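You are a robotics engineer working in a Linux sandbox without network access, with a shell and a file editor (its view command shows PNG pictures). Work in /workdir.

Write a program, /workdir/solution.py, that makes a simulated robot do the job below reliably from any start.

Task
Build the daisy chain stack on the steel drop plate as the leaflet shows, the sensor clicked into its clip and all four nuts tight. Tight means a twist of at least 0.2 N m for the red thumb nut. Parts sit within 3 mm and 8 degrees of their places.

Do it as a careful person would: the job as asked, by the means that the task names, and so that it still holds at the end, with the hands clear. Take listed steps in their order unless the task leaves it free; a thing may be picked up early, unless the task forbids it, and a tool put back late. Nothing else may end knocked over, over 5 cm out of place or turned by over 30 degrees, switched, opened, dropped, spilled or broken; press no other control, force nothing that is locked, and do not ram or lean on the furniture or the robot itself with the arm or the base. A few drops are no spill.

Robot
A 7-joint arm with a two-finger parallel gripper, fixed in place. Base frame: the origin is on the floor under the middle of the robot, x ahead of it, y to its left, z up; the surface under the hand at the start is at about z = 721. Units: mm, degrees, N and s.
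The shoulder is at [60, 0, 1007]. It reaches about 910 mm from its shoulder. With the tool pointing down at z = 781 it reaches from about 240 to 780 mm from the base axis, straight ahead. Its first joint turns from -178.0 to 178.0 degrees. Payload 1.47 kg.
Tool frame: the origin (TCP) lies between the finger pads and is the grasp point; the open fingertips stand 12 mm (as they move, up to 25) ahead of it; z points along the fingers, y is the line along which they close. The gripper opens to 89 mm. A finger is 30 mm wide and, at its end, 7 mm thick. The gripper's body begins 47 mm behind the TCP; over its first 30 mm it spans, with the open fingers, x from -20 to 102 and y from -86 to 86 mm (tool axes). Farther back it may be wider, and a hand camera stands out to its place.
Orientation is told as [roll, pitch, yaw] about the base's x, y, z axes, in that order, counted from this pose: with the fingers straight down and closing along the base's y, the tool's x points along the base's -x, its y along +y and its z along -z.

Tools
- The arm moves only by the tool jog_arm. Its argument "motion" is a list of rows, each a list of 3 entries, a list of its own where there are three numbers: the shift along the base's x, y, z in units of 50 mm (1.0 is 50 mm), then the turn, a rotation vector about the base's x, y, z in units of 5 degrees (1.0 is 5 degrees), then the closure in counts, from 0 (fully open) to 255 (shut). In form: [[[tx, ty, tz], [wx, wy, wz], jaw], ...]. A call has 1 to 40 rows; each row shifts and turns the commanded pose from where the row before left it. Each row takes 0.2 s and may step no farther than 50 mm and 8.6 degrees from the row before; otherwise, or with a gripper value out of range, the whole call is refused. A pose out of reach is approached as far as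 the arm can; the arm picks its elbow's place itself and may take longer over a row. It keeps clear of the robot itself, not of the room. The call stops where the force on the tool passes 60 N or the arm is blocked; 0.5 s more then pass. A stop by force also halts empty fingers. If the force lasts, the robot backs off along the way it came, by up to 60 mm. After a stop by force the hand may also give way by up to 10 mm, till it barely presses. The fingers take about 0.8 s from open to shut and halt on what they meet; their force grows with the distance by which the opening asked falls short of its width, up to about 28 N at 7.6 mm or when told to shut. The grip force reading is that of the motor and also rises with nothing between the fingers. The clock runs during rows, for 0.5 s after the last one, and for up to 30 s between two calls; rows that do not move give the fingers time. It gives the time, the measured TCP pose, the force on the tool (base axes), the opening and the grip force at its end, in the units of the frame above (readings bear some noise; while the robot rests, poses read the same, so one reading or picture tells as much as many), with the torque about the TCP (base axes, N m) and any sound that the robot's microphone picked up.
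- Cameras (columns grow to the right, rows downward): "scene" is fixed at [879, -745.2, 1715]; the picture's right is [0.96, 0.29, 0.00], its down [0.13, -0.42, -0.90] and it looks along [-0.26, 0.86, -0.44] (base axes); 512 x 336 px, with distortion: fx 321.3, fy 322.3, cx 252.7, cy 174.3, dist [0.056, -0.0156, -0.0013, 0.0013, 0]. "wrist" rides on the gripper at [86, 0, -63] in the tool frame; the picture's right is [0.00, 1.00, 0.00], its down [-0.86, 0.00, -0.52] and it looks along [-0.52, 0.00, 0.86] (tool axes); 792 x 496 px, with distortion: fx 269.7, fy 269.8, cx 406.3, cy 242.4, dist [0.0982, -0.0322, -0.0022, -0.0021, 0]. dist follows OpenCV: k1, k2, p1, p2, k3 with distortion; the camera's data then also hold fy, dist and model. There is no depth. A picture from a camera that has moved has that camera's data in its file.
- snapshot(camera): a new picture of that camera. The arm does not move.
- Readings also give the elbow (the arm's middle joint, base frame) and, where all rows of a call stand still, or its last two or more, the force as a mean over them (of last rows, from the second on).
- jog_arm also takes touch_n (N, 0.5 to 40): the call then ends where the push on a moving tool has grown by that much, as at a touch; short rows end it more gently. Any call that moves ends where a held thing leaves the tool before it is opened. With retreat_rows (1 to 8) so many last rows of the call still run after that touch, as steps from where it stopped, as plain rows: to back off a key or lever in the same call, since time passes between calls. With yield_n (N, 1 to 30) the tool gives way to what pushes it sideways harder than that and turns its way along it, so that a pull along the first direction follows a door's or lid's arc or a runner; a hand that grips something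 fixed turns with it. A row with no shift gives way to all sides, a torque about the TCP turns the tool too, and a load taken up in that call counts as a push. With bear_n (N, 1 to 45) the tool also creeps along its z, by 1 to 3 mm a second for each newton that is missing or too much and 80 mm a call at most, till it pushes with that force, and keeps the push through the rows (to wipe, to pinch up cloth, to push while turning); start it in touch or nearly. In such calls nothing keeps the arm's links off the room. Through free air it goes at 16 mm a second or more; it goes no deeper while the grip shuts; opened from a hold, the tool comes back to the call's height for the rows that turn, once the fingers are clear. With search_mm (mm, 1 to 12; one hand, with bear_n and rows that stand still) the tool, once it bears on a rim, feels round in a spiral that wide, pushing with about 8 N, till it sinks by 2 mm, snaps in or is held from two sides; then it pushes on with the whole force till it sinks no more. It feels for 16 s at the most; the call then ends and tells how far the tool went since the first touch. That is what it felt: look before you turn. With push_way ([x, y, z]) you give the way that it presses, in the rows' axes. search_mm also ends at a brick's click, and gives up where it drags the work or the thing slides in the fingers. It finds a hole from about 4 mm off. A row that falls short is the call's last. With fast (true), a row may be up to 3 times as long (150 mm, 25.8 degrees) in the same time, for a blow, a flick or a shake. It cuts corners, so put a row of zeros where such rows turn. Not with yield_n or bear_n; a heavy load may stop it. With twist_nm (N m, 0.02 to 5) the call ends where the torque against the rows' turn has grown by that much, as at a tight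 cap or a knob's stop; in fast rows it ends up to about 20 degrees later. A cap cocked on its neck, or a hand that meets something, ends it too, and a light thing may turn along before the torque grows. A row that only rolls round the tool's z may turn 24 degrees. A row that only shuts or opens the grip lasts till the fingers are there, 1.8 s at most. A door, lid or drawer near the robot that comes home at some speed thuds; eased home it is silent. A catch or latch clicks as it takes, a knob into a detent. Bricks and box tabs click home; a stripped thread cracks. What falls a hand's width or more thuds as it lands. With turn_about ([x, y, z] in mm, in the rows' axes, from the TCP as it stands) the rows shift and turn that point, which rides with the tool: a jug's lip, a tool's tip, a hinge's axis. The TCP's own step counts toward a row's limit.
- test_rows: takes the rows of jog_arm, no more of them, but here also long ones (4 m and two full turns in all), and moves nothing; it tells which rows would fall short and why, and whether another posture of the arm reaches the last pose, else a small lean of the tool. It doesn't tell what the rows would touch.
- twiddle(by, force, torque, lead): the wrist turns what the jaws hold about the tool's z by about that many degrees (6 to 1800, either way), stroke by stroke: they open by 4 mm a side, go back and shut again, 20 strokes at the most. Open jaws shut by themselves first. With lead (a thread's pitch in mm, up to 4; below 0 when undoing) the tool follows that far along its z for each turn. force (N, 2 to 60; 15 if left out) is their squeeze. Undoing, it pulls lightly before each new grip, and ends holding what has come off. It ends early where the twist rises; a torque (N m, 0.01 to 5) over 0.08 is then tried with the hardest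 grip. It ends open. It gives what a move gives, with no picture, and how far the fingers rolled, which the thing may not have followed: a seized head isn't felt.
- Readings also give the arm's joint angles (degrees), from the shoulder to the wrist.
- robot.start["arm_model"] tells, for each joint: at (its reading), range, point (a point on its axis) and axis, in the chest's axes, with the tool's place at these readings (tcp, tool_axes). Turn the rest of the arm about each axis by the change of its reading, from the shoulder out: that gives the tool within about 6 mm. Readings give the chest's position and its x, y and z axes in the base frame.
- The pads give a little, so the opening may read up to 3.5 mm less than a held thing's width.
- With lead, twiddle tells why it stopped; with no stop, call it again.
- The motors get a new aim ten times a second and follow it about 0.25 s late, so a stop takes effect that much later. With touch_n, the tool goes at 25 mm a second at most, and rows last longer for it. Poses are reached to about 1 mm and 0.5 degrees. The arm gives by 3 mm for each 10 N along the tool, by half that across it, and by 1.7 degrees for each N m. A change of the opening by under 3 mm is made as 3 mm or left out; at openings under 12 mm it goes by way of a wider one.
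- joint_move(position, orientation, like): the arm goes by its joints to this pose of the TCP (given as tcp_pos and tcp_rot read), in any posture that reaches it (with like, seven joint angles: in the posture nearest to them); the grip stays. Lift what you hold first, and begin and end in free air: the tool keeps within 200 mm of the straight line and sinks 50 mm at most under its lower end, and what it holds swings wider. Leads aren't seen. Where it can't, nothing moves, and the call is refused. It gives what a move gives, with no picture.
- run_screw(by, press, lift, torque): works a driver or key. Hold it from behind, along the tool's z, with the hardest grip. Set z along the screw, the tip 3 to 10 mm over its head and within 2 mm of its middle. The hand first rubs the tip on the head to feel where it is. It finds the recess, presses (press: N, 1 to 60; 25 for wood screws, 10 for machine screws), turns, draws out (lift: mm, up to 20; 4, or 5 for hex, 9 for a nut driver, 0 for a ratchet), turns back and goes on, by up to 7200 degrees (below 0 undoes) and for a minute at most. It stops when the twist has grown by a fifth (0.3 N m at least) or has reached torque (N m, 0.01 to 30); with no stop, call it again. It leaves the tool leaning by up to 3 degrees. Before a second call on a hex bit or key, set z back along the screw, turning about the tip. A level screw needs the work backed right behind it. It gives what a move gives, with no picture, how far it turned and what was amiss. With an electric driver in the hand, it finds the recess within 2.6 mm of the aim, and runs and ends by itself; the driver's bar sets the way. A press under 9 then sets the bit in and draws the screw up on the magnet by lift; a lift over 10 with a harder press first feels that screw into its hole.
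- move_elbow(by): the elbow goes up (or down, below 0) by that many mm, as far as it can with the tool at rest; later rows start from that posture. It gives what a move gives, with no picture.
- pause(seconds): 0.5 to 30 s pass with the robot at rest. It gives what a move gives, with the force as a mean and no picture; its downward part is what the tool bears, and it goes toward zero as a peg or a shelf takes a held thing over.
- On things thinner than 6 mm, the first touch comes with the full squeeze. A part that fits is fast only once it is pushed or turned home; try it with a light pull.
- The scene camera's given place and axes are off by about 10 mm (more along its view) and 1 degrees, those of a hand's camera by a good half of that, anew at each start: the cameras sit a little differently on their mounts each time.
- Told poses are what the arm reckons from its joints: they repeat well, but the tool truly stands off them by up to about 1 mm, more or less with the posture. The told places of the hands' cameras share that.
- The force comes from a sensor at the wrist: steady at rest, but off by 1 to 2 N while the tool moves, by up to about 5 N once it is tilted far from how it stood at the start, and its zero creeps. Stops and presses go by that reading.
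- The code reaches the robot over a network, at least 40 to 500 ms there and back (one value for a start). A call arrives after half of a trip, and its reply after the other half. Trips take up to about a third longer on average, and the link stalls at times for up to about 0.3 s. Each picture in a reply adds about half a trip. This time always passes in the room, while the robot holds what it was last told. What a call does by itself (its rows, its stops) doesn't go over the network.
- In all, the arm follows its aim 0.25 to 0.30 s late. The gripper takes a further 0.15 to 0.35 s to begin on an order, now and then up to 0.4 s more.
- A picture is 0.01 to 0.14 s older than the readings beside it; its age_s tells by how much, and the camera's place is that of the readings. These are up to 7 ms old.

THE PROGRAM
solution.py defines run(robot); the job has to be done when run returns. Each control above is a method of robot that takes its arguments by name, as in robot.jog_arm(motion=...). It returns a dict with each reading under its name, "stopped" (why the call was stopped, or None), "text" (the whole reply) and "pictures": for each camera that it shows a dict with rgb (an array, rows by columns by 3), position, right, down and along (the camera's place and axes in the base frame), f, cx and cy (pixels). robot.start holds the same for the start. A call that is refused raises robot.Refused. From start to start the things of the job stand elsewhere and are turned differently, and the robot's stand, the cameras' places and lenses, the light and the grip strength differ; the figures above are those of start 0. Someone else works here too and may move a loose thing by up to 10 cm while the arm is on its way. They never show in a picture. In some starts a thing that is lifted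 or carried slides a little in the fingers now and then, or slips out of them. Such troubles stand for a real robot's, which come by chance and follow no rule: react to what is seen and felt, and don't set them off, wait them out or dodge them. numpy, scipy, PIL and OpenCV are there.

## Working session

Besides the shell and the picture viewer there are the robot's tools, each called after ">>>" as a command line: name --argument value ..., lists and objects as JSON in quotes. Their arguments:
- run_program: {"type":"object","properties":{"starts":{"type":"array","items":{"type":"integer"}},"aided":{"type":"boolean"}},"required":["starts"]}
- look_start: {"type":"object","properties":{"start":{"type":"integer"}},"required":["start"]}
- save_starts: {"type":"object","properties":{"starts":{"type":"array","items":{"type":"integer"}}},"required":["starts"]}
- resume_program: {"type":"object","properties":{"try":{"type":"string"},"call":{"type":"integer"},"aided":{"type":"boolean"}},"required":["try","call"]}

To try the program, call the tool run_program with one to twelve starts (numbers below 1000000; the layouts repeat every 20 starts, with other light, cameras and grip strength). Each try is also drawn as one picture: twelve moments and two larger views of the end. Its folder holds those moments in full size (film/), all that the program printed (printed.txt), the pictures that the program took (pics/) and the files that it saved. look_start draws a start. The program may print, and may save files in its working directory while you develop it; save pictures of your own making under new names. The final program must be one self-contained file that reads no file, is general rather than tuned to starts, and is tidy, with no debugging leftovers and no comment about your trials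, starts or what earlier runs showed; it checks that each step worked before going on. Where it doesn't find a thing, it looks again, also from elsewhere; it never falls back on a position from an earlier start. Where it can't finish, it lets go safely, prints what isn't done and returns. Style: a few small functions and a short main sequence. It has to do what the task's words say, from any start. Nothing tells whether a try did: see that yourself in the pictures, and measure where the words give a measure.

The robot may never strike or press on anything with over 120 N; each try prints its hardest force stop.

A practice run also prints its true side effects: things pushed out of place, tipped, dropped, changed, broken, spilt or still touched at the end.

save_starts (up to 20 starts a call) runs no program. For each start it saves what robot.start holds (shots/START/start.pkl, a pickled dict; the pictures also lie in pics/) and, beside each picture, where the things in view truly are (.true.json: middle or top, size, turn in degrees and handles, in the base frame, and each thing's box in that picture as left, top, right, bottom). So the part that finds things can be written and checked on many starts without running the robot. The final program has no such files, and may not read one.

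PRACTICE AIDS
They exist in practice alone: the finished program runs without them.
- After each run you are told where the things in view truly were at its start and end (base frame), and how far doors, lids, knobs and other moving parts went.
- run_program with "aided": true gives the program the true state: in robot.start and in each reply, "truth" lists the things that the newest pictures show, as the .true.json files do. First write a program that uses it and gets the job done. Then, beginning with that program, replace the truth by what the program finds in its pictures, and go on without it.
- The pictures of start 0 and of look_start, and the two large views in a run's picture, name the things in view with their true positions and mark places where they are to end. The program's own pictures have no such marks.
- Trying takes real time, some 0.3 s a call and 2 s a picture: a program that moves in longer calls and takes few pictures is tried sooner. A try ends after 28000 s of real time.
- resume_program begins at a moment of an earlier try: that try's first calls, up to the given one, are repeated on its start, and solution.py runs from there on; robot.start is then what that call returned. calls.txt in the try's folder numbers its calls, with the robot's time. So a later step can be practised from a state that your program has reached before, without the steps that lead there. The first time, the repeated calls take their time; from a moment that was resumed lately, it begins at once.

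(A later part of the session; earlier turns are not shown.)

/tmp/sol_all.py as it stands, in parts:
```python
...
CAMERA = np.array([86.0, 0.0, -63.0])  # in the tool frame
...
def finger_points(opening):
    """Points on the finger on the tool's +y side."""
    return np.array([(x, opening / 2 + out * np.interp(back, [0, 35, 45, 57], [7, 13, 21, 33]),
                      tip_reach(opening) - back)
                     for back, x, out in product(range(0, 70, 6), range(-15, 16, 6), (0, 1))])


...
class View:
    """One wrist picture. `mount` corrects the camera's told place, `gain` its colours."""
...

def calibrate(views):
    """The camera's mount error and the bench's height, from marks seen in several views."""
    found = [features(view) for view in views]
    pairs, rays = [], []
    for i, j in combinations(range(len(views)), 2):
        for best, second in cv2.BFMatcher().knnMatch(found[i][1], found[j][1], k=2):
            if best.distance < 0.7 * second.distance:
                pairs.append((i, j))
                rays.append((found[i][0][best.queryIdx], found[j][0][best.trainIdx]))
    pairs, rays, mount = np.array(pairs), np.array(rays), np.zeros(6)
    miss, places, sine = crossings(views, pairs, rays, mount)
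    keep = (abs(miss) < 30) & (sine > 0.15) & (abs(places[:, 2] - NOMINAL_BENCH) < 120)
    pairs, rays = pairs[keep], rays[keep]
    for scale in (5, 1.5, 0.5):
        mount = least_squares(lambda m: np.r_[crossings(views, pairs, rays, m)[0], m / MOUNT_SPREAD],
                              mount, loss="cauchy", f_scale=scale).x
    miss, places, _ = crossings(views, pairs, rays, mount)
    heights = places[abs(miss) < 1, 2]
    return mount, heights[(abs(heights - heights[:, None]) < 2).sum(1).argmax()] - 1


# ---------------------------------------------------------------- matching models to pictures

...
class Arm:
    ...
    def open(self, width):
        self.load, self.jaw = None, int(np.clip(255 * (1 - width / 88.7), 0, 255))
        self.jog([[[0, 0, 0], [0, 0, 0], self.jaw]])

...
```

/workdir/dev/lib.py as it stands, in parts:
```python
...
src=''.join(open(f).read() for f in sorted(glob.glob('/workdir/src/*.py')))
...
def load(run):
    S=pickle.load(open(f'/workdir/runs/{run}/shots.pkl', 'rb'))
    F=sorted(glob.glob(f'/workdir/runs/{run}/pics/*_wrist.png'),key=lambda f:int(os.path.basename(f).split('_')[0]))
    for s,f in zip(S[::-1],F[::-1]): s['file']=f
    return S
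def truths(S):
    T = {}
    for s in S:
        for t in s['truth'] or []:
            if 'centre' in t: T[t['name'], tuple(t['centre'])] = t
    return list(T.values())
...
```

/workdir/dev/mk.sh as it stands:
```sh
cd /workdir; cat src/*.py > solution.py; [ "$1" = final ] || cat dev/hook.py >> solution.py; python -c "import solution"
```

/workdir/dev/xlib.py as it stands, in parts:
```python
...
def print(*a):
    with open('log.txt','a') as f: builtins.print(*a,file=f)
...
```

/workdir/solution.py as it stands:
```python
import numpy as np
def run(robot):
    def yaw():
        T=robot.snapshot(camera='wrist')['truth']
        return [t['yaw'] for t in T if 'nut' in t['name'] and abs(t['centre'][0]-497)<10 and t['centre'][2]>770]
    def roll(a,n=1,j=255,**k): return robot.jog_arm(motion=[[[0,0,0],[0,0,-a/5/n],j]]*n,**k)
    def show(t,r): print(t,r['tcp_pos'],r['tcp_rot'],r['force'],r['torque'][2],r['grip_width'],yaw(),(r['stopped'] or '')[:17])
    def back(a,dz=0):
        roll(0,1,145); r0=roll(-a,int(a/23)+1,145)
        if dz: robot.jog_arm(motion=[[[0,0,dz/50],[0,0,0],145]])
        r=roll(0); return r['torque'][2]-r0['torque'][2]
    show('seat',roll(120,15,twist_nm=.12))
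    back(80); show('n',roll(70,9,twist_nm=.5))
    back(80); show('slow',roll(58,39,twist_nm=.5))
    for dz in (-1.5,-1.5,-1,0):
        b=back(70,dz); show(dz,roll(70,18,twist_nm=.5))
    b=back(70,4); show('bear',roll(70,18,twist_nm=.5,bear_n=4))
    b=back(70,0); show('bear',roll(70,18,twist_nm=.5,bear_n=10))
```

```bash
cd /workdir; cat src/f_job.py
```

```text
# ---------------------------------------------------------------- taking parts

LEAST_LEAN, MOST_LEAN = -38, 68  # beyond these the hand meets the bench
GAP = 16  # how much wider than a part the fingers open


def upright_lean(load):
    """The lean of the hand at which the held part stands upright."""
    return heading([-load.axes[2, 2], load.axes[0, 2]])


def grip_width(part, axes):
    if part.kind in BOARDS:
        return 32 if abs(part.axes[:, 0] @ axes[:, 1]) > 0.7 else 13
    return 2 * part.kind.solids[0][5]


def grip_point(part, axes):
    """Where the TCP goes for the pads to hold the part with their corners off the bench."""
    _, _, _, low, high, half, _ = part.kind.solids[0]
    if part.axes[2, 2] > 0.97:
        along, height, depth, clear = part.kind.grip_at, part.kind.grip_at, 5.0, 3.0
    else:
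        along, depth, clear = (low + high) / 2, 1.0, 1.7
        height = min(half, 10.0) if part.axes[2, 2] > -0.7 else 5.0
    sine, cosine = abs(axes[2, 0]), -axes[2, 2]
    lack = max(0.0, clear + 13.5 * sine + depth * cosine - height)
    slide = min(7.0, lack / sine) if sine > 0.1 else 0.0
    depth -= (lack - slide * sine) / cosine
    return part.at(UP * along) - axes @ [-np.sign(axes[2, 0]) * slide, 0, tip_reach(19) - depth]


def plan_grasp(bench, part, avoid=()):
    """The hand's axes for taking the part; `avoid` are axes that have failed."""
    if abs(part.axes[2, 2]) < 0.97:
        facings, leans = heading(part.axes[:, 2]) + np.array([0, 180]), range(-35, 61, 5)
    elif part.kind.solids[0][0] == "rod":
        facings, leans = azimuth(part.foot) + np.arange(-165, 166, 15), range(-30, 41, 10)
    else:
        facings, leans = heading(part.axes[:, 0]) + np.arange(0, 360, 90), range(-30, 41, 5)
    poses = []
    for facing, lean in product(facings, leans):
        axes = hand(facing, lean)
        after = upright_lean(part.seen_from(part.foot, axes))
        cost = 0.1 * abs(lean) + 8 * (abs(after) > 3) + 20 * (not LEAST_LEAN < after < MOST_LEAN)
        cost += 0.004 * abs(wrap(facing - azimuth(part.foot))) + max(0, abs(after) - 150)
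        cost += 6 * sum(abs(axes[:, 1] @ other[:, 1]) > 0.85 for other in avoid)
        cost += 5 * (grip_width(part, axes) > 30)
        poses.append((cost, grip_point(part, axes), axes))
    width = grip_width(part, poses[0][2])
    return bench.choose(poses, hand_points(width + 2, width + GAP))[1]


def locate(bench, kind):
    """Finds a loose part of the kind from close by; searches the whole bench if need be."""
    bench.arm.open(89)
    for _ in range(6):
        if not any(part.kind is kind for part in bench.parts):
            bench.take_stock(bench.sweep(), [kind])
        guesses = [part for part in bench.parts if part.kind is kind]
        if not guesses:
            break
        guess = max(guesses, key=lambda part: (min(part.score, SURE), -bench.plate.distance(part.foot[None])[0]))
        bench.parts.remove(guess)
        axes, spot = plan_grasp(bench, guess), bench.under(guess.middle)
        views = bench.look_at(grip_point(guess, axes), axes, (45, -45))
        found = bench.loose(find(views, kind, spot, 170 if kind in BOARDS else 40, 4, tumbled=True))
        if found:
            bench.remember(found)
            bench.parts.remove(found[0])
            return found[0]
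        bench.remember(bench.loose(find(views, kind, spot, 150, 12, tumbled=True)))
    raise Mishap(f"no loose {kind.name} was found")


def sight_load(arm, view):
    """How far the held part shows off its known place, across the line of sight."""
    across = np.cross(arm.load.middle - CAMERA, [0, 1, 0])
    shifts = np.arange(-8, 8.1, 0.1)
    ways = np.outer(shifts, arm.axes @ across / np.linalg.norm(across))
    return shifts[edge_match([view.without_load()], arm.held, ways).argmax()]


def grasp(bench, part, axes):
    """Has a last look at the part and closes the fingers on it."""
    arm, width = bench.arm, grip_width(part, axes)
    arm.open(width + GAP)
    bench.travel(grip_point(part, axes) + UP * 28, axes)
    views = [bench.snap()]
    fit(views, [part], LEVEL)
    if rate(views, part) < FAINT:
        raise Mishap(f"the {part.kind.name} has moved")
    point = grip_point(part, axes)
    if arm.move(point, step=3, touch_n=4):
        if arm.position[2] > point[2] + 4.5:
            raise Mishap("something is in the fingers' way")
        arm.move(arm.aim + UP)
    arm.shut()
    if not width - 3 < arm.opening < width + 2:
        raise Mishap(f"the {part.kind.name} isn't gripped squarely")
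    arm.load = part.seen_from(arm.position, axes)
    arm.load.foot[1] -= arm.load.middle[1]


def pick(bench, part, avoid):
    """Takes the part and lifts it."""
    axes = plan_grasp(bench, part, avoid)
    try:
        grasp(bench, part, axes)
    except Mishap:
        avoid.append(axes)
        bench.remember([replace(part, score=part.score / 2)])
        raise
    bench.arm.load_sighting = sight_load(bench.arm, bench.snap())
    bench.rise()


def set_down(bench):
    """Puts the held part on a free spot, upright if the hand can lean that far."""
    arm, load = bench.arm, bench.arm.load
    lean, best_side = upright_lean(load), 0
    if not LEAST_LEAN - 3 < lean < MOST_LEAN + 3:
        lean, best_side = np.clip(lean - 90 * np.sign(lean), LEAST_LEAN, MOST_LEAN), 90
    points = hand_points(arm.opening + GAP)
    rim = np.vstack([outline(load.kind, eye)[0] for eye in (UP * 1e3, UP * -1e3)])
    lowest = (np.vstack([load.at(rim), finger_points(arm.opening)]) @ hand(0, lean)[2]).min()
    poses = []
    for rank, spot in enumerate(bench.free_spots(85 if load.kind in BOARDS else 45)):
        for side in range(-120, 121, 30):
            axes = hand(azimuth(spot) + side, lean)
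            poses.append((0.1 * rank + 0.02 * abs(abs(side) - best_side),
                          bench.under(spot - axes @ load.middle) - UP * lowest, axes))
    point, axes = bench.choose(poses, points)
    bench.travel(point + UP * 16, axes)
    arm.feel(-20, 3, 1.5)
    part = replace(arm.held, score=1.0)
    arm.open(arm.opening + GAP)
    bench.rise()
    if abs(lean) > 20:
        arm.move(arm.aim, hand(azimuth(point)))
        arm.raise_elbow()
    bench.remember([part])


def fetch(bench, kind, avoid):
    """Ends with a part of the kind held upright; one taken at a slant is set down and retaken."""
    for _ in range(4):
        pick(bench, locate(bench, kind), avoid)
        if kind in BOARDS or abs(upright_lean(bench.arm.load)) < 3:
            return
        set_down(bench)
    raise Mishap(f"the {kind.name} won't stand upright")


# ---------------------------------------------------------------- fitting parts

NUT_START = 59.2  # height of a nut's foot where the thread begins; its pitch is 1 mm
WRIST_RANGE = 160
TIGHT = 0.3
DABS = [(0, 0), (1.4, 0), (-1.4, 0), (0, 1.4), (0, -1.4), (2.6, 0), (-2.6, 0),
        *product((1.5, -1.5), repeat=2)]


def placing_axes(bench, kind, seat):
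    """The hand's axes for putting the held part on its seat."""
    load, ahead = bench.arm.load, azimuth(bench.plate.at(seat))
    lean = upright_lean(load) if kind is not NUT else 0
    if kind.solids[0][0] == "rod":
        return hand(ahead + (140 if kind is NUT else 0), lean)
    facing = heading(bench.plate.axes[:, 0]) - heading(hand(0, lean) @ load.axes[:, 0])
    if kind is SENSOR:
        return hand(ahead + (facing - ahead + 45) % 90 - 45, lean)
    point = bench.plate.at(seat) - hand(facing, lean) @ load.foot
    return hand(facing + (0 if within_reach(point + UP * 70, hand(facing, lean)) else 180), lean)


def foot_height(bench):
    return bench.arm.held.foot[2] - bench.z


def line_up(bench, kind, seat, entry):
    """Brings the held part over its seat, with its foot just above the height `entry`."""
    arm = bench.arm

    def pose(height):
        axes = placing_axes(bench, kind, seat)
        return bench.plate.at([*seat[:2], height]) - axes @ arm.load.foot, axes

    views = bench.follow_plate(*pose(entry), (130, -130) if kind in BOARDS else (0,))
    bench.travel(*pose(entry + 14))
    view = bench.snap()
    if abs(sight_load(arm, view) - arm.load_sighting) > 1.2:
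        raise Mishap(f"the {kind.name} has slid in the fingers")
    if kind not in BOARDS:
        fit([*views, view], [bench.plate], LEVEL, (3, 2, 2))
        if edge_match([view], bench.plate)[0] < FAINT:
            raise Mishap("the plate has moved")
    for height in (7, 3.5):
        arm.move(*pose(entry + height))


def feel_way_in(bench, inside):
    """Lowers the held part's foot below that height, dabbing round for the opening if it catches."""
    arm = bench.arm
    above = arm.aim
    for x, y in DABS:
        if x or y:
            arm.feel(above[2] - arm.aim[2], 8, 3)
            arm.move(above + hand(hand_angles(arm.axes)[0]) @ [x, y, 0])
        arm.feel(inside - 2.5 - foot_height(bench), 4)
        if foot_height(bench) < inside:
            return
    raise Mishap(f"the {arm.load.kind.name} doesn't find its way in")


def put_on(bench, kind, seat):
    """Starts the held part on its way: into the clip's mouth or over the tips of the posts."""
    entry, inside = {SENSOR: (CLIP_TOP, CLIP_TOP - 1.2),
                     NUT: (POST_TOP + 1, NUT_START + 1.5)}.get(kind, (POST_TOP, POST_TOP - 3.5))
    line_up(bench, kind, seat, entry)
    feel_way_in(bench, inside)


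def lower_home(bench, height):
    """Slides the held part down its posts."""
    for step in (4, 2, 2):
        if foot_height(bench) > height + 1:
            bench.arm.feel(height - foot_height(bench), 7, step)
    if foot_height(bench) > height + 2.5:
        raise Mishap(f"the {bench.arm.load.kind.name} didn't go home")


def press_till_snap(arm):
    """Presses harder and harder till a snap is heard, then eases off; tells whether it was."""
    for _ in range(16):
        if "snap" in arm.sounds or arm.force[2] > 46:
            break
        arm.feel(-3 if arm.force[2] < 22 else -1.5, 20)
    arm.feel(max(1.0, 0.45 * arm.force[2]), 40, 3)
    return "snap" in arm.sounds


def click_in(bench, height):
    """Snaps the held sensor into its clip; the fingertips push its top if the pads won't hold."""
    arm = bench.arm
    top = arm.held.foot * [1, 1, 0] + UP * (bench.z + height + 20)
    if press_till_snap(arm):
        return
    arm.open(28)
    arm.move(arm.aim + UP * 22)
    arm.open(9)
    arm.move(top + UP * (tip_reach(9) + 6))
    arm.feel(-8, 3)
    if not press_till_snap(arm):
        raise Mishap("the sensor didn't click in")


def start_thread(bench):
    """Turns the nut under a light push till a light pull shows that the thread has it."""
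    arm, turned = bench.arm, 0.0
    for _ in range(2):
        turned += WRIST_RANGE - arm.joints[6]
        arm.roll(WRIST_RANGE - arm.joints[6], 12, bear_n=4)
        arm.forget_aim()
        arm.feel(1, 10)
        if arm.feel(3.5, 3, 0.5):
            return turned
        arm.feel(-6, 3)
        arm.roll(-WRIST_RANGE - arm.joints[6], 12)
    raise Mishap("the nut didn't take the thread")


def regrip_nut(arm, height):
    arm.open(38)
    arm.roll(-WRIST_RANGE - arm.joints[6], 23.5)
    arm.move(np.array([*arm.aim[:2], height]))
    arm.shut()
    if not 21 < arm.opening < 27:
        raise Mishap("the nut isn't between the fingers")


def screw_down(bench, height):
    """Runs the held nut down in long strokes and tightens it in a slow one."""
    arm = bench.arm
    left = 360 * (min(foot_height(bench), NUT_START) - height)
    lowest = bench.z + height + arm.load.foot[2]
    if left > 1200:
        left -= start_thread(bench)
    seated = False
    for _ in range(16):
        regrip_nut(arm, lowest + max(left, 0) / 360)
        if seated and arm.roll(58, 1.5, twist_nm=TIGHT):
            return
        before, free = arm.joints[6], left - 150
        seated = free > 30 and arm.roll(min(free, WRIST_RANGE - before), 23.5, twist_nm=0.15)
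        if not seated and arm.joints[6] < WRIST_RANGE - 30:
            seated = arm.roll(WRIST_RANGE - arm.joints[6], 8.1, twist_nm=0.12)
        left -= arm.joints[6] - before
    raise Mishap("the nut doesn't come tight")


# ---------------------------------------------------------------- the job

STEPS = [(SENSOR, (CLIP_X, 0, PLATE_TOP), click_in),
         *[(SILVER, (x, y, PLATE_TOP), lower_home) for x, y in POSTS],
         (GREEN, (STACK_X, 0, 26.0), lower_home),
         *[(BRASS, (x, y, 27.6), lower_home) for x, y in POSTS],
         (BLUE, (STACK_X, 0, 51.6), lower_home),
         *[(NUT, (x, y, 53.2), screw_down) for x, y in POSTS]]


def let_go(bench):
    bench.arm.open(max(bench.arm.opening, 14) + 12)
    bench.rise()


def on_seat(bench, kind, seat):
    """The part of that kind which the pictures show on the seat, or None."""
    bench.arm.open(89)
    place = bench.plate.at(seat)
    views = bench.follow_plate(place, hand(hand_angles(bench.arm.axes)[0]), (35, -35))
    part = best_pose(views, [Thing(kind, bench.plate.axes, bench.plate.at(seat) + UP * lift)
                             for lift in range(10 if kind is NUT else 2)], 1, 1)
    fit(views, [part], [1, 1, 1, 0, 0, 2], (2, 2))
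    return part if rate(views, part) > FAINT else None


def recover(bench, trouble):
    """Gets the hand empty and clear after a mishap. A part that sticks is left where it is."""
    arm = bench.arm
    if isinstance(trouble, Slip):
        bench.remember([Thing(trouble.part.kind, np.eye(3), bench.under(trouble.part.foot), 1.0)])
    if arm.load and not arm.feel(max(2, bench.clear_height - arm.aim[2]), 9, 3):
        set_down(bench)
    else:
        let_go(bench)


def do_step(bench, kind, seat, secure):
    """Puts one part on the stack, trying again after mishaps."""
    avoid, trouble, part = [], None, None
    bench.arm.sounds = ""
    for _ in range(7):
        try:
            if trouble:
                recover(bench, trouble)
                part = on_seat(bench, kind, seat)
            bench.arm.raise_elbow()
            if part and secure is lower_home:
                return
            if part:
                grasp(bench, part, plan_grasp(bench, part))
            else:
                fetch(bench, kind, avoid)
                put_on(bench, kind, seat)
            secure(bench, seat[2])
            let_go(bench)
            if on_seat(bench, kind, seat):
                return
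            raise Mishap(f"the {kind.name} doesn't show on its seat")
        except (Mishap, bench.arm.robot.Refused) as error:
            trouble = error
    raise trouble


def run(robot):
    bench, done = Bench(Arm(robot)), 0
    try:
        bench.get_to_know()
        bench.touch_plate()
        for kind, seat, secure in STEPS:
            do_step(bench, kind, seat, secure)
            bench.add_to_stack(kind, seat)
            done += 1
    except (Mishap, robot.Refused) as error:
        print(f"Stopped: {error}. Not fitted:", ", ".join(kind.name for kind, _, _ in STEPS[done:]))
        try:
            recover(bench, error)
        except (Mishap, robot.Refused):
            bench.arm.open(89)
```

```bash
cd /workdir; cat dev/hook.py dev/lib.py dev/ed.py dev/L dev/M dev/P.py dev/C.py; ls runs; du -sh runs shots; df -h /workdir | tail -1; free -m; nproc; ls /tmp/*.py /tmp/*.pkl
```

```text
# ======== development logging
import sys, pickle, time, traceback
np.set_printoptions(precision=2, suppress=True, linewidth=200)
_G = dict(t=0, n=0, shots=[], bench=None, truth=[])
def _log(*a):
    with open('log.txt', 'a') as f: print('%d %.0f' % (_G['n'], _G['t']), *a, file=f)
def _who(k=2):
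    f = sys._getframe(k); L = []
    while f and f.f_code.co_name not in ('run', 'do_step'):
        if f.f_code.co_name not in ('jog', 'w', '<listcomp>'): L.append(f.f_code.co_name)
        f = f.f_back
    return '.'.join(L[::-1])
def _th(t):
    return t and '%s %s yaw %.1f tilt %.1f/%.0f s=%.2f' % (t.kind.name[:6], t.foot, heading(t.axes[:, 0]), np.degrees(np.arccos(np.clip(t.axes[2, 2], -1, 1))), heading(t.axes[:, 2]), t.score)
def _pk(t): return t and (t.kind.name, t.axes.copy(), t.foot.copy(), t.kind.covers)
class _Rec:
    def __init__(s, r): s.r = r; s.start = r.start; s.Refused = r.Refused
    def __getattr__(s, name):
        def w(**k):
            _G['n'] += 1
            try: r = getattr(s.r, name)(**k)
            except Exception as e: _log('REFUSED', name, _who(), e); raise
            b = _G['bench']; a = b.arm
            if name == 'snapshot':
                _G['truth'] = r.get('truth') or []
                _G['shots'].append(dict(n=_G['n'], name=_who(), pic={x: y for x, y in r['pictures']['wrist'].items() if x != 'rgb'}, truth=r.get('truth'), r={x: y for x, y in a.reply.items() if x not in ('pictures', 'truth')}, mount=b.mount.copy(), gain=b.gain.copy(), z=b.z, load=_pk(a.load), plate=_pk(b.plate)))
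                if a.load:
                    h = a.held
                    for t in _G['truth']:
                        if 'centre' in t and np.linalg.norm(h.middle - t['centre']) < 15: _log('   TRUE held off', (t['centre'] - h.middle) @ a.axes, 'tilt', t.get('tilt'))
            elif name == 'test_rows':
                if 'fall' in r['text']: _log(_who(), r['text'][:150])
            else:
                _G['t'] = r['time']; ex = ''
                if a.load and b.plate:
                    h = a.load.carried_by(np.array(r['tcp_pos']), turn('xyz', r['tcp_rot']) @ np.diag([-1., 1, -1])); ex = 'foot %s' % b.plate.local(h.foot)
                _log(_who(), {x: y for x, y in k.items() if x not in ('motion', 'like', 'position', 'orientation', 'push_way')} or '', r['tcp_pos'], r['tcp_rot'], 'F', r['force'], 'Tz', r['torque'][2], 'w', r['grip_width'], 'J7 %.0f' % r['joint angles'][6], ex, 'HEARD %s' % r['heard'] if 'heard' in r else '', 'STOP ' + r['stopped'].replace('the force on the tool changed by as much as was asked', 'touch').split('; the commanded')[0][:90] if r['stopped'] else '')
            return r
        return w
def _wrap(name, show, owner=None):
    f = getattr(owner, name) if owner else globals()[name]
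    def w(*a, **k):
        r = f(*a, **k); t = show(r, *a)
        if t: _log('  >', _who() + '.' + name, t)
        return r
    setattr(owner, name, w) if owner else globals().__setitem__(name, w)
_wrap('find', lambda r, v, k, *a: k.name + ': ' + ' | '.join(map(_th, r[:6])))
_wrap('sight_load', lambda r, arm, *a: '%.1f' % r)
_wrap('rate', lambda r, v, t: None if _who(3).split('.')[-1] in ('find', 'see_load') else _th(t) + (' loc %s' % _G['bench'].plate.local(t.foot) if _G['bench'].plate else ''))
_wrap('line_up', lambda r, b, *a: _th(b.plate))
_wrap('touch_plate', lambda r, b: 'z %.2f mount %s' % (b.z, b.mount), Bench)
_wrap('get_to_know', lambda r, b: 'z %.2f mount %s gain %s' % (b.z, b.mount, b.gain), Bench)
_wrap('do_step', lambda r, b, k, *a: 'DONE ' + k.name)
_bi = Bench.__init__
def _binit(s, arm): _bi(s, arm); _G['bench'] = s
Bench.__init__ = _binit
def _minit(s, *a): Exception.__init__(s, *a); _log('MISHAP', _who(), *a)
Mishap.__init__ = _minit
_run = run
def run(robot):
    t0 = time.time()
    try: _run(_Rec(robot))
    except Exception: _log('CRASH', traceback.format_exc())
    finally:
        b = _G['bench']; pickle.dump(_G['shots'], open('shots.pkl', 'wb'))
        if b.heights is not None: cv2.imwrite('heights.png', np.uint8(np.sqrt(b.heights / 200) * 255)[::-1])
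        _log('END real', round(time.time() - t0))
import sys, pickle, time, glob, os, json
src=''.join(open(f).read() for f in sorted(glob.glob('/workdir/src/*.py')))
exec(compile(src,'/tmp/sol_all.py','exec')); open('/tmp/sol_all.py','w').write(src)
np.set_printoptions(precision=2, suppress=True, linewidth=170)
def load(run):
    S=pickle.load(open(f'/workdir/runs/{run}/shots.pkl', 'rb'))
    F=sorted(glob.glob(f'/workdir/runs/{run}/pics/*_wrist.png'),key=lambda f:int(os.path.basename(f).split('_')[0]))
    for s,f in zip(S[::-1],F[::-1]): s['file']=f
    return S
def truths(S):
    T = {}
    for s in S:
        for t in s['truth'] or []:
            if 'centre' in t: T[t['name'], tuple(t['centre'])] = t
    return list(T.values())
def sheet(ims, out='/tmp/a.png', cols=4, size=(400, 300)):
    L = []
    for i in ims:
        if i.ndim==2: i=np.dstack([i]*3)
        s = min(size[0] / i.shape[1], size[1] / i.shape[0]); i = cv2.resize(np.clip(i,0,255).astype(np.uint8), (max(1,int(i.shape[1] * s)), max(1,int(i.shape[0] * s))), interpolation=cv2.INTER_AREA if s < 1 else cv2.INTER_CUBIC)
        c = np.zeros((size[1], size[0], 3), np.uint8); c[:i.shape[0], :i.shape[1]] = i; L.append(c)
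    while len(L) % cols: L.append(L[0] * 0)
    cv2.imwrite(out, np.vstack([np.hstack(L[i:i + cols]) for i in range(0, len(L), cols)]))
def draw(v, things, sc=4, pad=15, text=''):
    im = cv2.resize(np.clip(v.rgb*v.gain,0,255).astype(np.uint8)[..., ::-1], None, fx=sc, fy=sc, interpolation=cv2.INTER_CUBIC); U = []
    for o in things:
        px=v.edges_of(o)[1]; U.append(px); U.append(v.project(o.middle[None]).clip(0,[791,495]))
        for u in px: cv2.circle(im, tuple(int(a) for a in ((u + .5) * sc - .5) * 16), 14, (255, 255, 0), -1, cv2.LINE_AA, 4)
    if U:
        U = np.vstack(U); a = np.maximum(U.min(0) - pad, 0).astype(int) * sc; b = (U.max(0) + pad).astype(int) * sc
        im=im[a[1]:b[1], a[0]:b[0]].copy()
    if text: cv2.putText(im,text,(2,int(im.shape[1]/16)+2),0,im.shape[1]/450,(0,0,255),max(1,im.shape[1]//250))
    return im
KN={'short silver spacer':SILVER,'long brass spacer':BRASS,'red thumb nut':NUT,'green daisy chain board':GREEN,'blue daisy chain board':BLUE,'steel drop plate':PLATE,'purple shock sensor':SENSOR}
RUNS=[f'008_start{s}' for s in (1,2,4,5,7,8,9,11,12,13,14,18)]+[f'003_start{s}' for s in (0,3,6,10)]
def rpy(r): return turn('xyz',r)@np.diag([-1.,1,-1])
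def mkview(s,m=np.zeros(6),g=1):
    r=s['r']; R=rpy(r['tcp_rot']); F=finger_points(r['grip_width'])
    return View(s['pic'],[(F*[1,k,1])@R.T+r['tcp_pos'] for k in (1,-1)],m,g)
KINDS={k.name:k for k in (SENSOR,SILVER,BRASS,GREEN,BLUE,NUT,PLATE)}
def unpk(p): return p and Thing(replace(KINDS[p[0]],covers=p[3]) if p[3] else KINDS[p[0]],p[1].copy(),p[2].copy())
def shot(run,s,load=False):
    """View of a logged shot"""
    s['pic']['rgb']=cv2.imread(s['file'])[...,::-1].copy()
    return mkview(s,s['mount'],s['gain'])
def held(s): return unpk(s['load']).carried_by(np.array(s['r']['tcp_pos']),rpy(s['r']['tcp_rot']))
def ed(f, *pairs):
    p='/workdir/'+f; s=open(p).read()
    for a,b in zip(pairs[::2],pairs[1::2]):
        if isinstance(a,tuple):
            i=s.index(a[0]); j=s.index(a[1],i+1) if a[1] else len(s); s=s[:i]+b+s[j:]
        else:
            assert s.count(a)==1,(s.count(a),a); s=s.replace(a,b)
    open(p,'w').write(s)
#!/bin/bash
# L run from to [grep -v pattern]
awk -v a=$2 -v b=$3 '$1>=a && $1<=b' /workdir/runs/$1/log.txt | grep -v "look_at\|rise\|sweep${4:+\\|$4}" | sed -E "s/fetch\.|fit_on_posts\.|screw_on\.|click_in\.|\.move|'|,//g; s/ +/ /g; s/\[ /[/g" | cut -c1-${W:-200}
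#!/bin/bash
# M runprefix : mishaps and step times
for d in /workdir/runs/$1*; do echo "== $(basename $d) done at: $(grep DONE $d/log.txt | awk '{printf "%s ",$2}')"; grep "MISHAP\|REFUSED\|CRASH\|Error" $d/log.txt | sed -E 's/MISHAP //; s/fetch\.//; s/__init__//' | cut -c1-110 | awk '{k=$0; sub(/^[0-9]+ [0-9]+ /,"",k); if(k==p){printf ",%s",$1}else{printf "\n  %s @%s",k,$1}; p=k} END{print ""}' | grep .; done
# python dev/P.py run n n n ... : whole pictures with plate / load outlines
exec(open('/workdir/dev/lib.py').read())
run=sys.argv[1]; ns=list(map(int,sys.argv[2:])); ims=[]
for s in load(run):
    if s['n'] in ns:
        v=shot(run,s); im=np.clip(v.rgb*v.gain,0,255).astype(np.uint8)[...,::-1].copy()
        if os.environ.get('O'):
          for o in [unpk(s['plate']), s['load'] and held(s)]:
            if o:
                for u in v.edges_of(o)[1]: cv2.circle(im,tuple(int(a) for a in u*16),8,(255,255,0),-1,cv2.LINE_AA,4)
        cv2.putText(im,str(s['n']),(5,25),0,.8,(0,0,255),2); ims.append(im)
sheet(ims,cols=min(len(ims),2 if len(ims)<=4 else 3),size=(792,496) if len(ims)<=4 else (560,350))
# python dev/C.py run:n[:x,y,z][:half] ... crops round a base point (default: between the fingertips)
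exec(open('/workdir/dev/lib.py').read())
ims=[]
for a in sys.argv[1:]:
    a=a.split(':'); run=a[0]; s=[s for s in load(run) if s['n']<=int(a[1])][-1]
    v=shot(run,s); p=np.array(eval(a[2]),float) if len(a)>2 and a[2] else s['r']['tcp_pos']+rpy(s['r']['tcp_rot'])@[0,0,40]
    h=int(a[3]) if len(a)>3 else 70
    u=v.project(p[None])[0].clip([h,h],[792-h,496-h]).astype(int)
    im=cv2.resize(np.clip(v.rgb*v.gain,0,255).astype(np.uint8)[u[1]-h:u[1]+h,u[0]-h:u[0]+h,::-1],(320,320),interpolation=cv2.INTER_CUBIC)
    cv2.putText(im,run[9:]+' %d'%s['n'],(3,18),0,.6,(0,0,255),2); ims.append(im)
sheet(ims,cols=min(5,len(ims)),size=(320,320))
002_start0
003_start0
003_start10
003_start3
003_start6
004_start0
005_start0
006_start0
007_start0
007_start4
008_start1
008_start11
008_start12
008_start13
008_start14
008_start18
008_start2
008_start4
008_start5
008_start7
008_start8
008_start9
009_start20
009_start21
009_start22
011_start23
011_start24
011_start25
011_start26
011_start27
011_start28
011_start29
011_start30
011_start31
011_start40
011_start41
011_start42
012_start42
013_start42
014_start42
2.1G	runs
98M	shots
/dev/vda        252G  3.5G   78G   5% /
               total        used        free      shared  buff/cache   available
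Mem:            3984         354        3405          13         448        3630
Swap:              0           0           0
2
/tmp/a.py
/tmp/cal.pkl
/tmp/cal2.pkl
/tmp/s1.py
/tmp/s2.py
/tmp/s3.py
/tmp/s4.py
/tmp/s5.py
/tmp/s6.py
/tmp/sol_all.py
/tmp/t1.py
/tmp/t2.py
/tmp/t3.py
```

View /workdir/start0/pics/000_wrist.png

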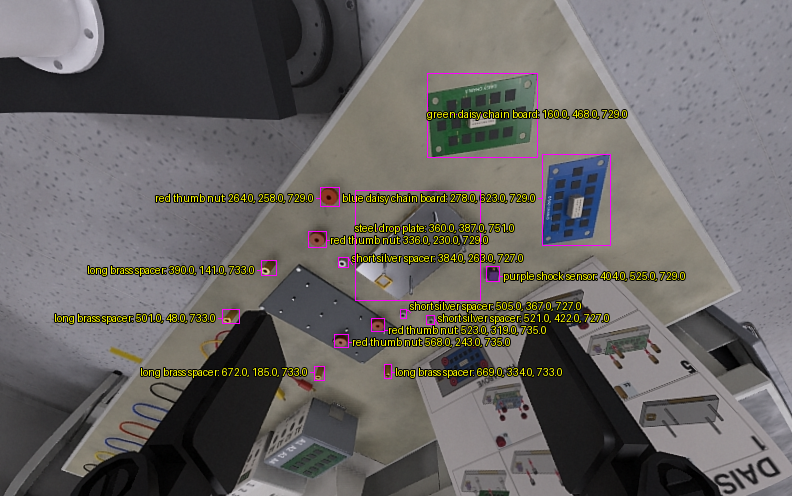

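View /workdir/start0/pics/000_scene.png

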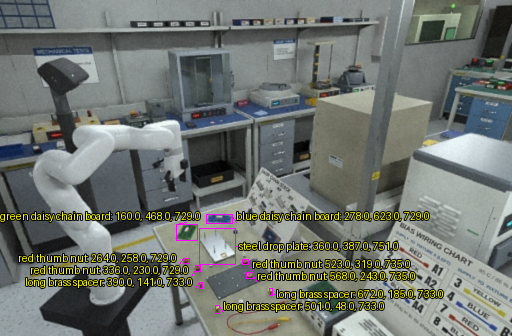

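```bash
cd /workdir; sh dev/mk.sh; cat > /tmp/h1.py <<'E'
exec(open('/workdir/dev/lib.py').read())
Z=[]
for f in sorted(glob.glob('shots/*/pics/*wrist*.true.json')):
    T=json.load(open(f)); T=T if isinstance(T,list) else T.get('things',T)
    for t in T:
        if 'drop plate' in t['name']: Z.append(t['centre'][2]-t['size'][2]/2 if 'centre' in t else None)
print(np.sort(Z))
out={}
for run in sorted(os.listdir('runs')):
    if run[:3] not in ('008','009','011'): continue
    if not os.path.exists(f'runs/{run}/shots.pkl'): print(run,'no pkl', len(glob.glob(f'runs/{run}/pics/*wrist.png'))); continue
    S=load(run); print(run,len(S),[s['name'].split('.')[-3:] for s in S[:16:5]])
E
python /tmp/h1.py; ls runs/011_start23 runs/011_start23/pics | head -20; cat runs/011_start23/pics/001_wrist.json
```

```text
[710.5 710.5 712.5 712.5 712.5 712.5 712.5 712.5 713.5 717.5 720.5 720.5 720.5 722.5 722.5 723.5 723.5 723.5 723.5 725.5 725.5 726.5 726.5 726.5 727.5 728.5 728.5]
008_start1 23 [['survey'], ['survey'], ['orbit'], ['short silver spacer']]
008_start11 23 [['survey'], ['survey'], ['orbit'], ['short silver spacer']]
008_start12 23 [['survey'], ['survey'], ['orbit'], ['short silver spacer']]
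008_start13 23 [['survey'], ['survey'], ['orbit'], ['short silver spacer']]
008_start14 23 [['survey'], ['survey'], ['orbit'], ['short silver spacer']]
008_start18 23 [['survey'], ['survey'], ['orbit'], ['short silver spacer']]
008_start2 23 [['survey'], ['survey'], ['orbit'], ['short silver spacer']]
008_start4 23 [['survey'], ['survey'], ['orbit'], ['short silver spacer']]
008_start5 23 [['survey'], ['survey'], ['orbit'], ['short silver spacer']]
008_start7 23 [['survey'], ['survey'], ['orbit'], ['short silver spacer']]
008_start8 23 [['survey'], ['survey'], ['orbit'], ['short silver spacer']]
008_start9 23 [['survey'], ['survey'], ['orbit'], ['short silver spacer']]
009_start20 124 [['sweep', 'view_from', 'snap'], ['sweep', 'view_from', 'snap'], ['orbit', 'view_from', 'snap'], ['touch_plate', 'snap']]
009_start21 163 [['sweep', 'view_from', 'snap'], ['sweep', 'view_from', 'snap'], ['orbit', 'view_from', 'snap'], ['touch_plate', 'snap']]
009_start22 100 [['sweep', 'view_from', 'snap'], ['sweep', 'view_from', 'snap'], ['orbit', 'view_from', 'snap'], ['touch_plate', 'snap']]
011_start23 no pkl 18
011_start24 25 [['sweep', 'view_from', 'snap'], ['sweep', 'view_from', 'snap'], ['orbit', 'view_from', 'snap'], ['sweep', 'view_from', 'snap']]
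011_start25 88 [['sweep', 'view_from', 'snap'], ['sweep', 'view_from', 'snap'], ['orbit', 'view_from', 'snap'], ['touch_plate', 'snap']]
011_start26 no pkl 16
011_start27 117 [['sweep', 'view_from', 'snap'], ['sweep', 'view_from', 'snap'], ['orbit', 'view_from', 'snap'], ['touch_plate', 'snap']]
011_start28 210 [['sweep', 'view_from', 'snap'], ['sweep', 'view_from', 'snap'], ['orbit', 'view_from', 'snap'], ['touch_plate', 'snap']]
011_start29 305 [['sweep', 'view_from', 'snap'], ['sweep', 'view_from', 'snap'], ['orbit', 'view_from', 'snap'], ['touch_plate', 'snap']]
011_start30 129 [['sweep', 'view_from', 'snap'], ['sweep', 'view_from', 'snap'], ['orbit', 'view_from', 'snap'], ['touch_plate', 'snap']]
011_start31 no pkl 16
011_start40 no pkl 16
011_start41 205 [['sweep', 'view_from', 'snap'], ['sweep', 'view_from', 'snap'], ['orbit', 'view_from', 'snap'], ['touch_plate', 'snap']]
011_start42 299 [['sweep', 'view_from', 'snap'], ['sweep', 'view_from', 'snap'], ['orbit', 'view_from', 'snap'], ['touch_plate', 'snap']]
runs/011_start23:
calls.txt
film
film.png
log.txt
pics
printed.txt
solution.py

runs/011_start23/pics:
000_scene.json
000_scene.png
000_wrist.json
000_wrist.png
005_wrist.json
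005_wrist.png
007_wrist.json
007_wrist.png
009_wrist.json
009_wrist.pngcat: runs/011_start23/pics/001_wrist.json: No such file or directory
```

```bash
cd /workdir; cat runs/011_start23/pics/005_wrist.json; cat >> dev/lib.py <<'E'
def survey_views(run,n=15):
    """The first views of a run, from the picture files alone."""
    V=[]
    for f in sorted(glob.glob(f'/workdir/runs/{run}/pics/*_wrist.png'),key=lambda f:int(os.path.basename(f).split('_')[0]))[1:n+1]:
        p=json.load(open(f[:-3]+'json')); p['rgb']=cv2.imread(f)[...,::-1].copy()
        A=np.column_stack([p['right'],p['down'],p['along']]); R=A@np.array([[0,1,0],[-.857,0,-.515],[-.515,0,.857]])
        pos=np.array(p['position'])-R@CAMERA
        V.append(View(p,[(finger_points(88.7)*[1,k,1])@R.T+pos for k in (1,-1)],np.zeros(6),GAIN))
    return V
GAIN=np.ones(3)
E
cat > /tmp/h2.py <<'E'
exec(open('/workdir/dev/lib.py').read())
import resource
exec(src[src.index('def calibrate'):src.index('# ---------------------------------------------------------------- matching')].replace("    heights = places","    return mount, places[abs(miss) < 1]\n    heights = places"))
out={}
for run in sorted(os.listdir('runs')):
    if run[:3] not in ('008','009','011'): continue
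    out[run]=calibrate(survey_views(run))
    print(run, resource.getrusage(0).ru_maxrss//1000, len(out[run][1]), flush=True)
pickle.dump(out,open('/tmp/marks.pkl','wb'))
E
time python /tmp/h2.py | tail -3
```

```text
{"position": [59.9, 400.7, 1028.7], "right": [1.0, 0.0052, 0.0027], "down": [0.0041, -0.9609, 0.2767], "along": [0.0041, -0.2767, -0.9609], "f": 269.7, "cx": 406.3, "cy": 242.4, "fy": 269.8, "dist": [0.0982, -0.0322, -0.0022, -0.0021, 0], "model": "radial", "age_s": 0.089}011_start40 320 561
011_start41 320 361
011_start42 320 695
real	2m26.343s
user	2m39.407s
sys	0m10.703s
```

```bash
cd /workdir; cat > /tmp/h3.py <<'E'
exec(open('/workdir/dev/lib.py').read())
out=pickle.load(open('/tmp/marks.pkl','rb'))
for run,(m,P) in out.items():
    zt=None
    if os.path.exists(f'runs/{run}/shots.pkl'):
        zt=[t['centre'][2]-t['size'][2]/2 for t in truths(load(run)[:15]) if 'drop plate' in t['name']][0]
    h=P[:,2]; z0=h[(abs(h-h[:,None])<2).sum(1).argmax()]-1
    L=np.arange(700,745,1.)
    c=np.array([len(np.unique(P[abs(h-l)<2,:2]//25,axis=0)) for l in L])
    zt=zt or z0
    print(run,'%.1f  old %.1f new %.1f'%(zt,z0-zt,L[c.argmax()]-1-zt), [int(np.interp(zt+d,L,c)) for d in range(-6,18,2)])
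E
python /tmp/h3.py
```

```text
008_start1 712.5  old 1.1 new 0.5 [4, 6, 22, 51, 58, 47, 29, 19, 16, 18, 20, 19]
008_start11 713.5  old -0.2 new -0.5 [1, 4, 29, 44, 41, 29, 16, 15, 22, 24, 21, 17]
008_start12 726.5  old 1.7 new 1.5 [2, 6, 13, 34, 46, 43, 23, 14, 13, 12, 14, 11]
008_start13 728.5  old -0.0 new -0.5 [6, 17, 38, 64, 65, 42, 25, 12, 11, 20, 20, 17]
008_start14 712.5  old 1.3 new 1.5 [3, 7, 16, 40, 53, 50, 33, 18, 18, 20, 18, 15]
008_start18 717.5  old 0.7 new 0.5 [0, 2, 17, 38, 43, 31, 18, 10, 5, 12, 15, 13]
008_start2 726.5  old -0.8 new -1.5 [2, 10, 38, 48, 39, 18, 10, 12, 15, 17, 17, 13]
008_start4 723.5  old -0.5 new -0.5 [2, 5, 37, 61, 47, 20, 14, 14, 12, 13, 13, 12]
008_start5 723.5  old 3.8 new 3.5 [2, 2, 7, 20, 45, 50, 46, 35, 17, 15, 17, 15]
008_start7 710.5  old 0.4 new 1.5 [2, 12, 35, 59, 68, 61, 44, 21, 23, 24, 20, 16]
008_start8 712.5  old 0.5 new 0.5 [1, 2, 19, 58, 71, 53, 32, 26, 22, 17, 15, 14]
008_start9 720.5  old 0.3 new 0.5 [3, 8, 31, 51, 52, 44, 20, 10, 16, 17, 16, 19]
009_start20 720.5  old 0.4 new -0.5 [3, 4, 26, 54, 52, 41, 30, 16, 13, 13, 14, 12]
009_start21 712.5  old -0.8 new -0.5 [3, 10, 26, 55, 54, 31, 22, 15, 13, 14, 13, 12]
009_start22 726.5  old -0.3 new -0.5 [5, 12, 38, 61, 56, 32, 18, 15, 15, 13, 13, 10]
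011_start23 712.7  old 0.0 new 0.3 [4, 17, 49, 71, 68, 42, 20, 18, 18, 17, 15, 14]
011_start24 723.5  old 15.4 new 0.5 [3, 8, 13, 33, 42, 25, 20, 17, 15, 16, 12, 12]
011_start25 723.5  old 1.0 new 0.5 [4, 6, 15, 37, 42, 32, 21, 13, 11, 12, 11, 9]
011_start26 727.9  old 0.0 new 0.1 [5, 5, 31, 62, 59, 27, 15, 8, 9, 14, 14, 10]
011_start27 710.5  old -0.7 new -0.5 [3, 12, 39, 64, 62, 47, 34, 26, 28, 21, 15, 11]
011_start28 712.5  old 0.5 new 0.5 [5, 6, 16, 42, 49, 39, 26, 21, 24, 19, 17, 17]
011_start29 720.5  old 0.6 new 0.5 [3, 14, 33, 57, 66, 51, 30, 22, 18, 17, 18, 20]
011_start30 711.5  old 0.4 new 0.5 [3, 9, 20, 44, 46, 30, 24, 22, 21, 18, 18, 15]
011_start31 713.2  old 0.0 new -0.2 [5, 7, 24, 39, 37, 21, 16, 16, 19, 21, 18, 17]
011_start40 721.4  old 0.0 new -1.4 [7, 17, 53, 70, 61, 48, 25, 15, 15, 15, 13, 12]
011_start41 712.5  old -0.1 new 0.5 [3, 9, 20, 38, 40, 26, 15, 12, 11, 14, 16, 13]
011_start42 726.5  old 1.3 new 1.5 [2, 1, 9, 41, 51, 42, 24, 14, 13, 14, 16, 13]
```

```bash
cd /workdir; cat runs/014_start42/printed.txt | head -50 | cut -c1-200; W=170 dev/L 011_start42 820 890 | cut -c1-190 | grep -v "regrip_nut.roll\|regrip_nut \|  >" | head -50
```

```text
seat [496.4, 291.9, 809.1] [-0.1, -0.3, -69.6] [0.2, 0.3, -0.6] -0.11 23.5 [-145.0] stopped in row 9:
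n [496.9, 291.2, 809.3] [-0.1, -0.4, -59.2] [2.7, 0.3, -0.5] 0.14 24.1 [-162.0] 
slow [496.7, 292.1, 809.2] [0.0, -0.2, -37.3] [0.4, 0.4, -0.6] 0.18 24.4 [-164.0] 
-1.5 [496.8, 291.7, 805.8] [-0.2, -0.1, -37.3] [1.3, 2.7, -0.4] 0.19 24.4 [-165.0] 
-1.5 [496.7, 291.8, 805.6] [-0.1, -0.4, -37.2] [0.9, 0.7, -0.6] 0.19 24.1 [-166.0] 
-1 [496.6, 292.0, 804.7] [0.0, -0.1, -37.2] [0.3, 0.7, 0.0] 0.19 24.1 [-167.0] 
0 [496.6, 292.1, 805.0] [0.0, -0.3, -37.0] [0.4, 0.7, -0.2] 0.2 24.1 [-168.0] 
bear [496.8, 291.7, 804.5] [0.1, -0.3, -37.6] [0.5, 1.4, 3.5] 0.06 23.5 [-173.0] 
bear [496.9, 292.1, 804.4] [-0.2, 0.0, -37.1] [-1.1, -1.4, 8.7] 0.12 23.5 [129.0] 
821 1468 TRUE held off [-0.59 -0.79 -0.67] tilt 0
821 1468 > put_on.line_up.follow_plate.rate steel [448.32 303.77 726.6 ] yaw -49.1 tilt 0.0/24 s=0.35 loc [0.27 0.15 0. ]
822 1470 put_on.line_up.travel [496.0 292.7 842.1] [-0.1 -0.2 -6.2] F [0.3 0.2 -0.8] Tz -0.03 w 24.4 J7 -138 foot [39.79 28.91 86.23] 
823 1471 put_on.line_up.travel [496.4 292.6 831.7] [-0.2 -0.2 -6.2] F [0.0 0.5 -0.4] Tz -0.03 w 24.4 J7 -138 foot [40.17 29.11 75.83] 
824 1471 TRUE held off [-0.46 -0.46 -0.07] tilt 0
824 1471 > put_on.line_up.sight_load 0.4
825 1473 put_on.line_up [496.6 292.1 824.6] [-0.1 -0.2 -6.2] F [0.3 0.3 -0.2] Tz -0.03 w 24.4 J7 -138 foot [40.45 28.94 68.73] 
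826 1474 put_on.line_up [496.2 292.3 820.9] [-0.2 -0.2 -6.2] F [0.1 0.1 -0.5] Tz -0.03 w 24.4 J7 -137 foot [40.08 28.73 65.03] 
826 1474 > put_on.line_up steel [448.5 303.79 726.6 ] yaw -49.3 tilt 0.0/-16 s=0.35
827 1477 put_on.feel_way_in.feel {touch_n: 4} [496.5 292.8 814.6] [-0.1 -0.2 -6.2] F [0.3 0.6 -0.5] Tz -0.01 w 24.4 J7 -137 foot [39.86 29.32 58.73] STOP stopped in row 7
828 1483 screw_down.start_thread.roll {bear_n: 4} [496.3 293.4 813.4] [0.0 -0.2 56.5] F [-1.5 0.8 2.7] Tz 0.0 w 23.5 J7 141 foot [39. 29.66 57.53] 
829 1484 screw_down.start_thread.feel {touch_n: 10} [496.3 293.4 813.4] [0.1 -0.2 56.3] F [-1.9 0.6 3.5] Tz -0.06 w 23.5 J7 141 foot [38.96 29.65 57.53] 
830 1487 screw_down.start_thread.feel {touch_n: 3} [496.3 293.4 813.4] [0.1 -0.2 56.5] F [-0.5 2.0 -0.3] Tz -0.04 w 23.5 J7 141 foot [38.96 29.65 57.53] STOP stopped in r
831 1488 screw_down.regrip_nut.open [496.7 292.2 813.4] [0.1 -0.2 56.5] F [0.0 0.3 -0.7] Tz -0.02 w 38.0 J7 141 
834 1495 screw_down.regrip_nut.shut.open [496.6 292.7 813.7] [0.1 -0.2 -2.6] F [0.4 2.2 -0.6] Tz -0.03 w 24.1 J7 -138 
835 1499 screw_down.roll {twist_nm: 0.15} [496.4 293.1 812.9] [0.1 -0.3 58.7] F [0.0 3.0 -0.6] Tz -0.02 w 23.5 J7 139 
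836 1501 screw_down.regrip_nut.open [496.6 292.3 813.9] [0.1 -0.3 59.1] F [0.1 0.4 -0.6] Tz -0.04 w 38.0 J7 139 
839 1508 screw_down.regrip_nut.shut.open [496.2 292.5 813.8] [0.0 -0.3 -2.4] F [0.8 3.2 -0.7] Tz -0.03 w 23.5 J7 -138 
840 1511 screw_down.roll {twist_nm: 0.15} [496.1 292.7 812.9] [0.0 -0.5 59.4] F [-0.1 3.7 -0.5] Tz 0.0 w 23.5 J7 139 
841 1513 screw_down.regrip_nut.open [496.3 291.6 812.8] [0.0 -0.5 59.4] F [0.2 0.3 -0.7] Tz -0.02 w 38.0 J7 139 
844 1520 screw_down.regrip_nut.shut.open [496.0 292.5 812.2] [0.0 -0.2 -2.0] F [0.4 1.8 -0.7] Tz -0.02 w 24.1 J7 -139 
845 1523 screw_down.roll {twist_nm: 0.15} [496.0 292.4 811.3] [0.1 -0.5 58.9] F [0.8 4.3 -0.5] Tz 0.0 w 24.1 J7 139 
846 1525 screw_down.regrip_nut.open [496.5 291.5 812.6] [0.1 -0.5 59.3] F [0.6 0.6 -0.6] Tz -0.02 w 38.0 J7 138 
849 1532 screw_down.regrip_nut.shut.open [496.5 292.3 811.8] [0.2 -0.3 -2.3] F [0.9 1.3 -0.5] Tz 0.0 w 24.1 J7 -138 
850 1536 screw_down.roll {twist_nm: 0.15} [496.3 292.9 810.8] [0.0 -0.2 59.1] F [-0.2 3.8 -0.7] Tz 0.0 w 24.1 J7 139 
851 1537 screw_down.regrip_nut.open [496.6 291.8 811.2] [0.0 -0.3 59.2] F [0.5 0.6 -0.8] Tz -0.02 w 38.0 J7 139 
854 1544 screw_down.regrip_nut.shut.open [496.4 292.6 810.9] [-0.1 -0.1 -1.9] F [0.6 1.3 -0.9] Tz -0.01 w 24.1 J7 -138 
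855 1548 screw_down.roll {twist_nm: 0.15} [496.4 292.7 809.9] [0.0 -0.2 59.8] F [-0.4 3.1 -0.8] Tz 0.0 w 24.1 J7 138 
856 1550 screw_down.regrip_nut.open [496.6 291.6 811.0] [0.0 -0.2 60.2] F [0.3 0.5 -1.0] Tz -0.02 w 38.0 J7 137 
859 1557 screw_down.regrip_nut.shut.open [496.5 292.4 810.2] [0.0 -0.2 -2.4] F [0.6 2.7 -0.7] Tz 0.01 w 24.1 J7 -138 
860 1559 screw_down.roll {twist_nm: 0.15} [496.0 292.3 809.7] [-0.1 -0.4 -161.6] F [-2.6 0.2 0.6] Tz 0.0 w 24.1 J7 10 
861 1564 screw_down.roll {twist_nm: 0.12} [496.1 292.8 809.3] [0.1 -0.2 48.8] F [0.2 4.3 -0.7] Tz 0.01 w 24.1 J7 148 
862 1566 screw_down.regrip_nut.open [496.9 291.6 809.5] [0.1 -0.2 48.8] F [0.4 0.7 -0.7] Tz -0.03 w 38.0 J7 148 
865 1573 screw_down.regrip_nut.shut.open [496.9 292.6 809.4] [-0.1 0.0 -3.4] F [1.0 2.2 -0.8] Tz -0.01 w 24.4 J7 -137 
866 1576 screw_down.roll {twist_nm: 0.12} [496.5 292.0 809.2] [-0.1 -0.3 -69.6] F [0.1 0.2 -0.6] Tz -0.11 w 23.5 J7 -75 STOP stopped in row 9: the torque grew by the amou
867 1578 screw_down.regrip_nut.open [496.5 292.0 809.2] [-0.1 -0.3 -69.5] F [0.4 0.4 -0.4] Tz -0.03 w 38.0 J7 -75 
870 1583 screw_down.regrip_nut.shut.open [496.3 292.5 808.6] [-0.1 -0.5 15.6] F [0.4 2.5 -0.6] Tz 0.03 w 24.1 J7 -154 
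871 1595 screw_down.roll {twist_nm: 0.3} [496.4 292.1 808.6] [0.0 -0.2 -42.1] F [0.6 2.5 -0.6] Tz 0.07 w 24.4 J7 -100 
872 1596 screw_down.roll {twist_nm: 0.12} [496.8 291.4 808.7] [-0.1 -0.2 -58.9] F [0.5 0.7 -0.4] Tz -0.1 w 24.1 J7 -85 STOP stopped in row 4: the torque grew by the amoun
873 1598 screw_down.regrip_nut.open [496.6 291.7 808.6] [-0.1 -0.2 -58.8] F [0.5 0.7 -0.3] Tz -0.02 w 38.0 J7 -85 
876 1603 screw_down.regrip_nut.shut.open [496.1 292.6 808.6] [0.0 -0.3 16.3] F [0.1 2.4 -0.6] Tz -0.05 w 24.4 J7 -154 
877 1614 screw_down.roll {twist_nm: 0.3} [496.7 292.0 808.3] [-0.1 0.0 -41.3] F [0.2 0.3 -0.5] Tz 0.11 w 24.4 J7 -101 
878 1616 screw_down.roll {twist_nm: 0.12} [496.6 291.7 808.1] [-0.2 0.1 -61.7] F [0.3 0.1 -0.4] Tz -0.1 w 24.1 J7 -82 STOP stopped in row 4: the torque grew by the amount
879 1618 screw_down.regrip_nut.open [496.6 291.7 808.1] [-0.2 0.1 -61.4] F [0.6 0.4 -0.4] Tz -0.03 w 38.0 J7 -82 
882 1623 screw_down.regrip_nut.shut.open [496.2 292.5 808.4] [-0.1 -0.1 16.4] F [0.1 2.0 -0.5] Tz -0.06 w 24.4 J7 -154 
883 1634 screw_down.roll {twist_nm: 0.3} [496.4 292.3 808.2] [-0.1 0.1 -35.8] F [0.6 0.7 -0.4] Tz -0.01 w 24.1 J7 -106 STOP stopped in row 36: the torque grew by the amou
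884 1636 let_go.open [496.3 292.3 808.2] [-0.1 0.1 -35.8] F [0.7 0.5 -0.4] Tz -0.03 w 36.0 J7 -106 
886 1639 on_seat.open [496.4 291.9 840.7] [0.0 0.1 -35.8] F [0.4 0.1 -0.3] Tz -0.03 w 88.7 J7 -107 
890 1643 > on_seat.follow_plate.rate steel [447.84 303.65 726.6 ] yaw -49.1 tilt 0.0/-32 s=0.22 loc [-0.32 -0.59 -0. ]
```

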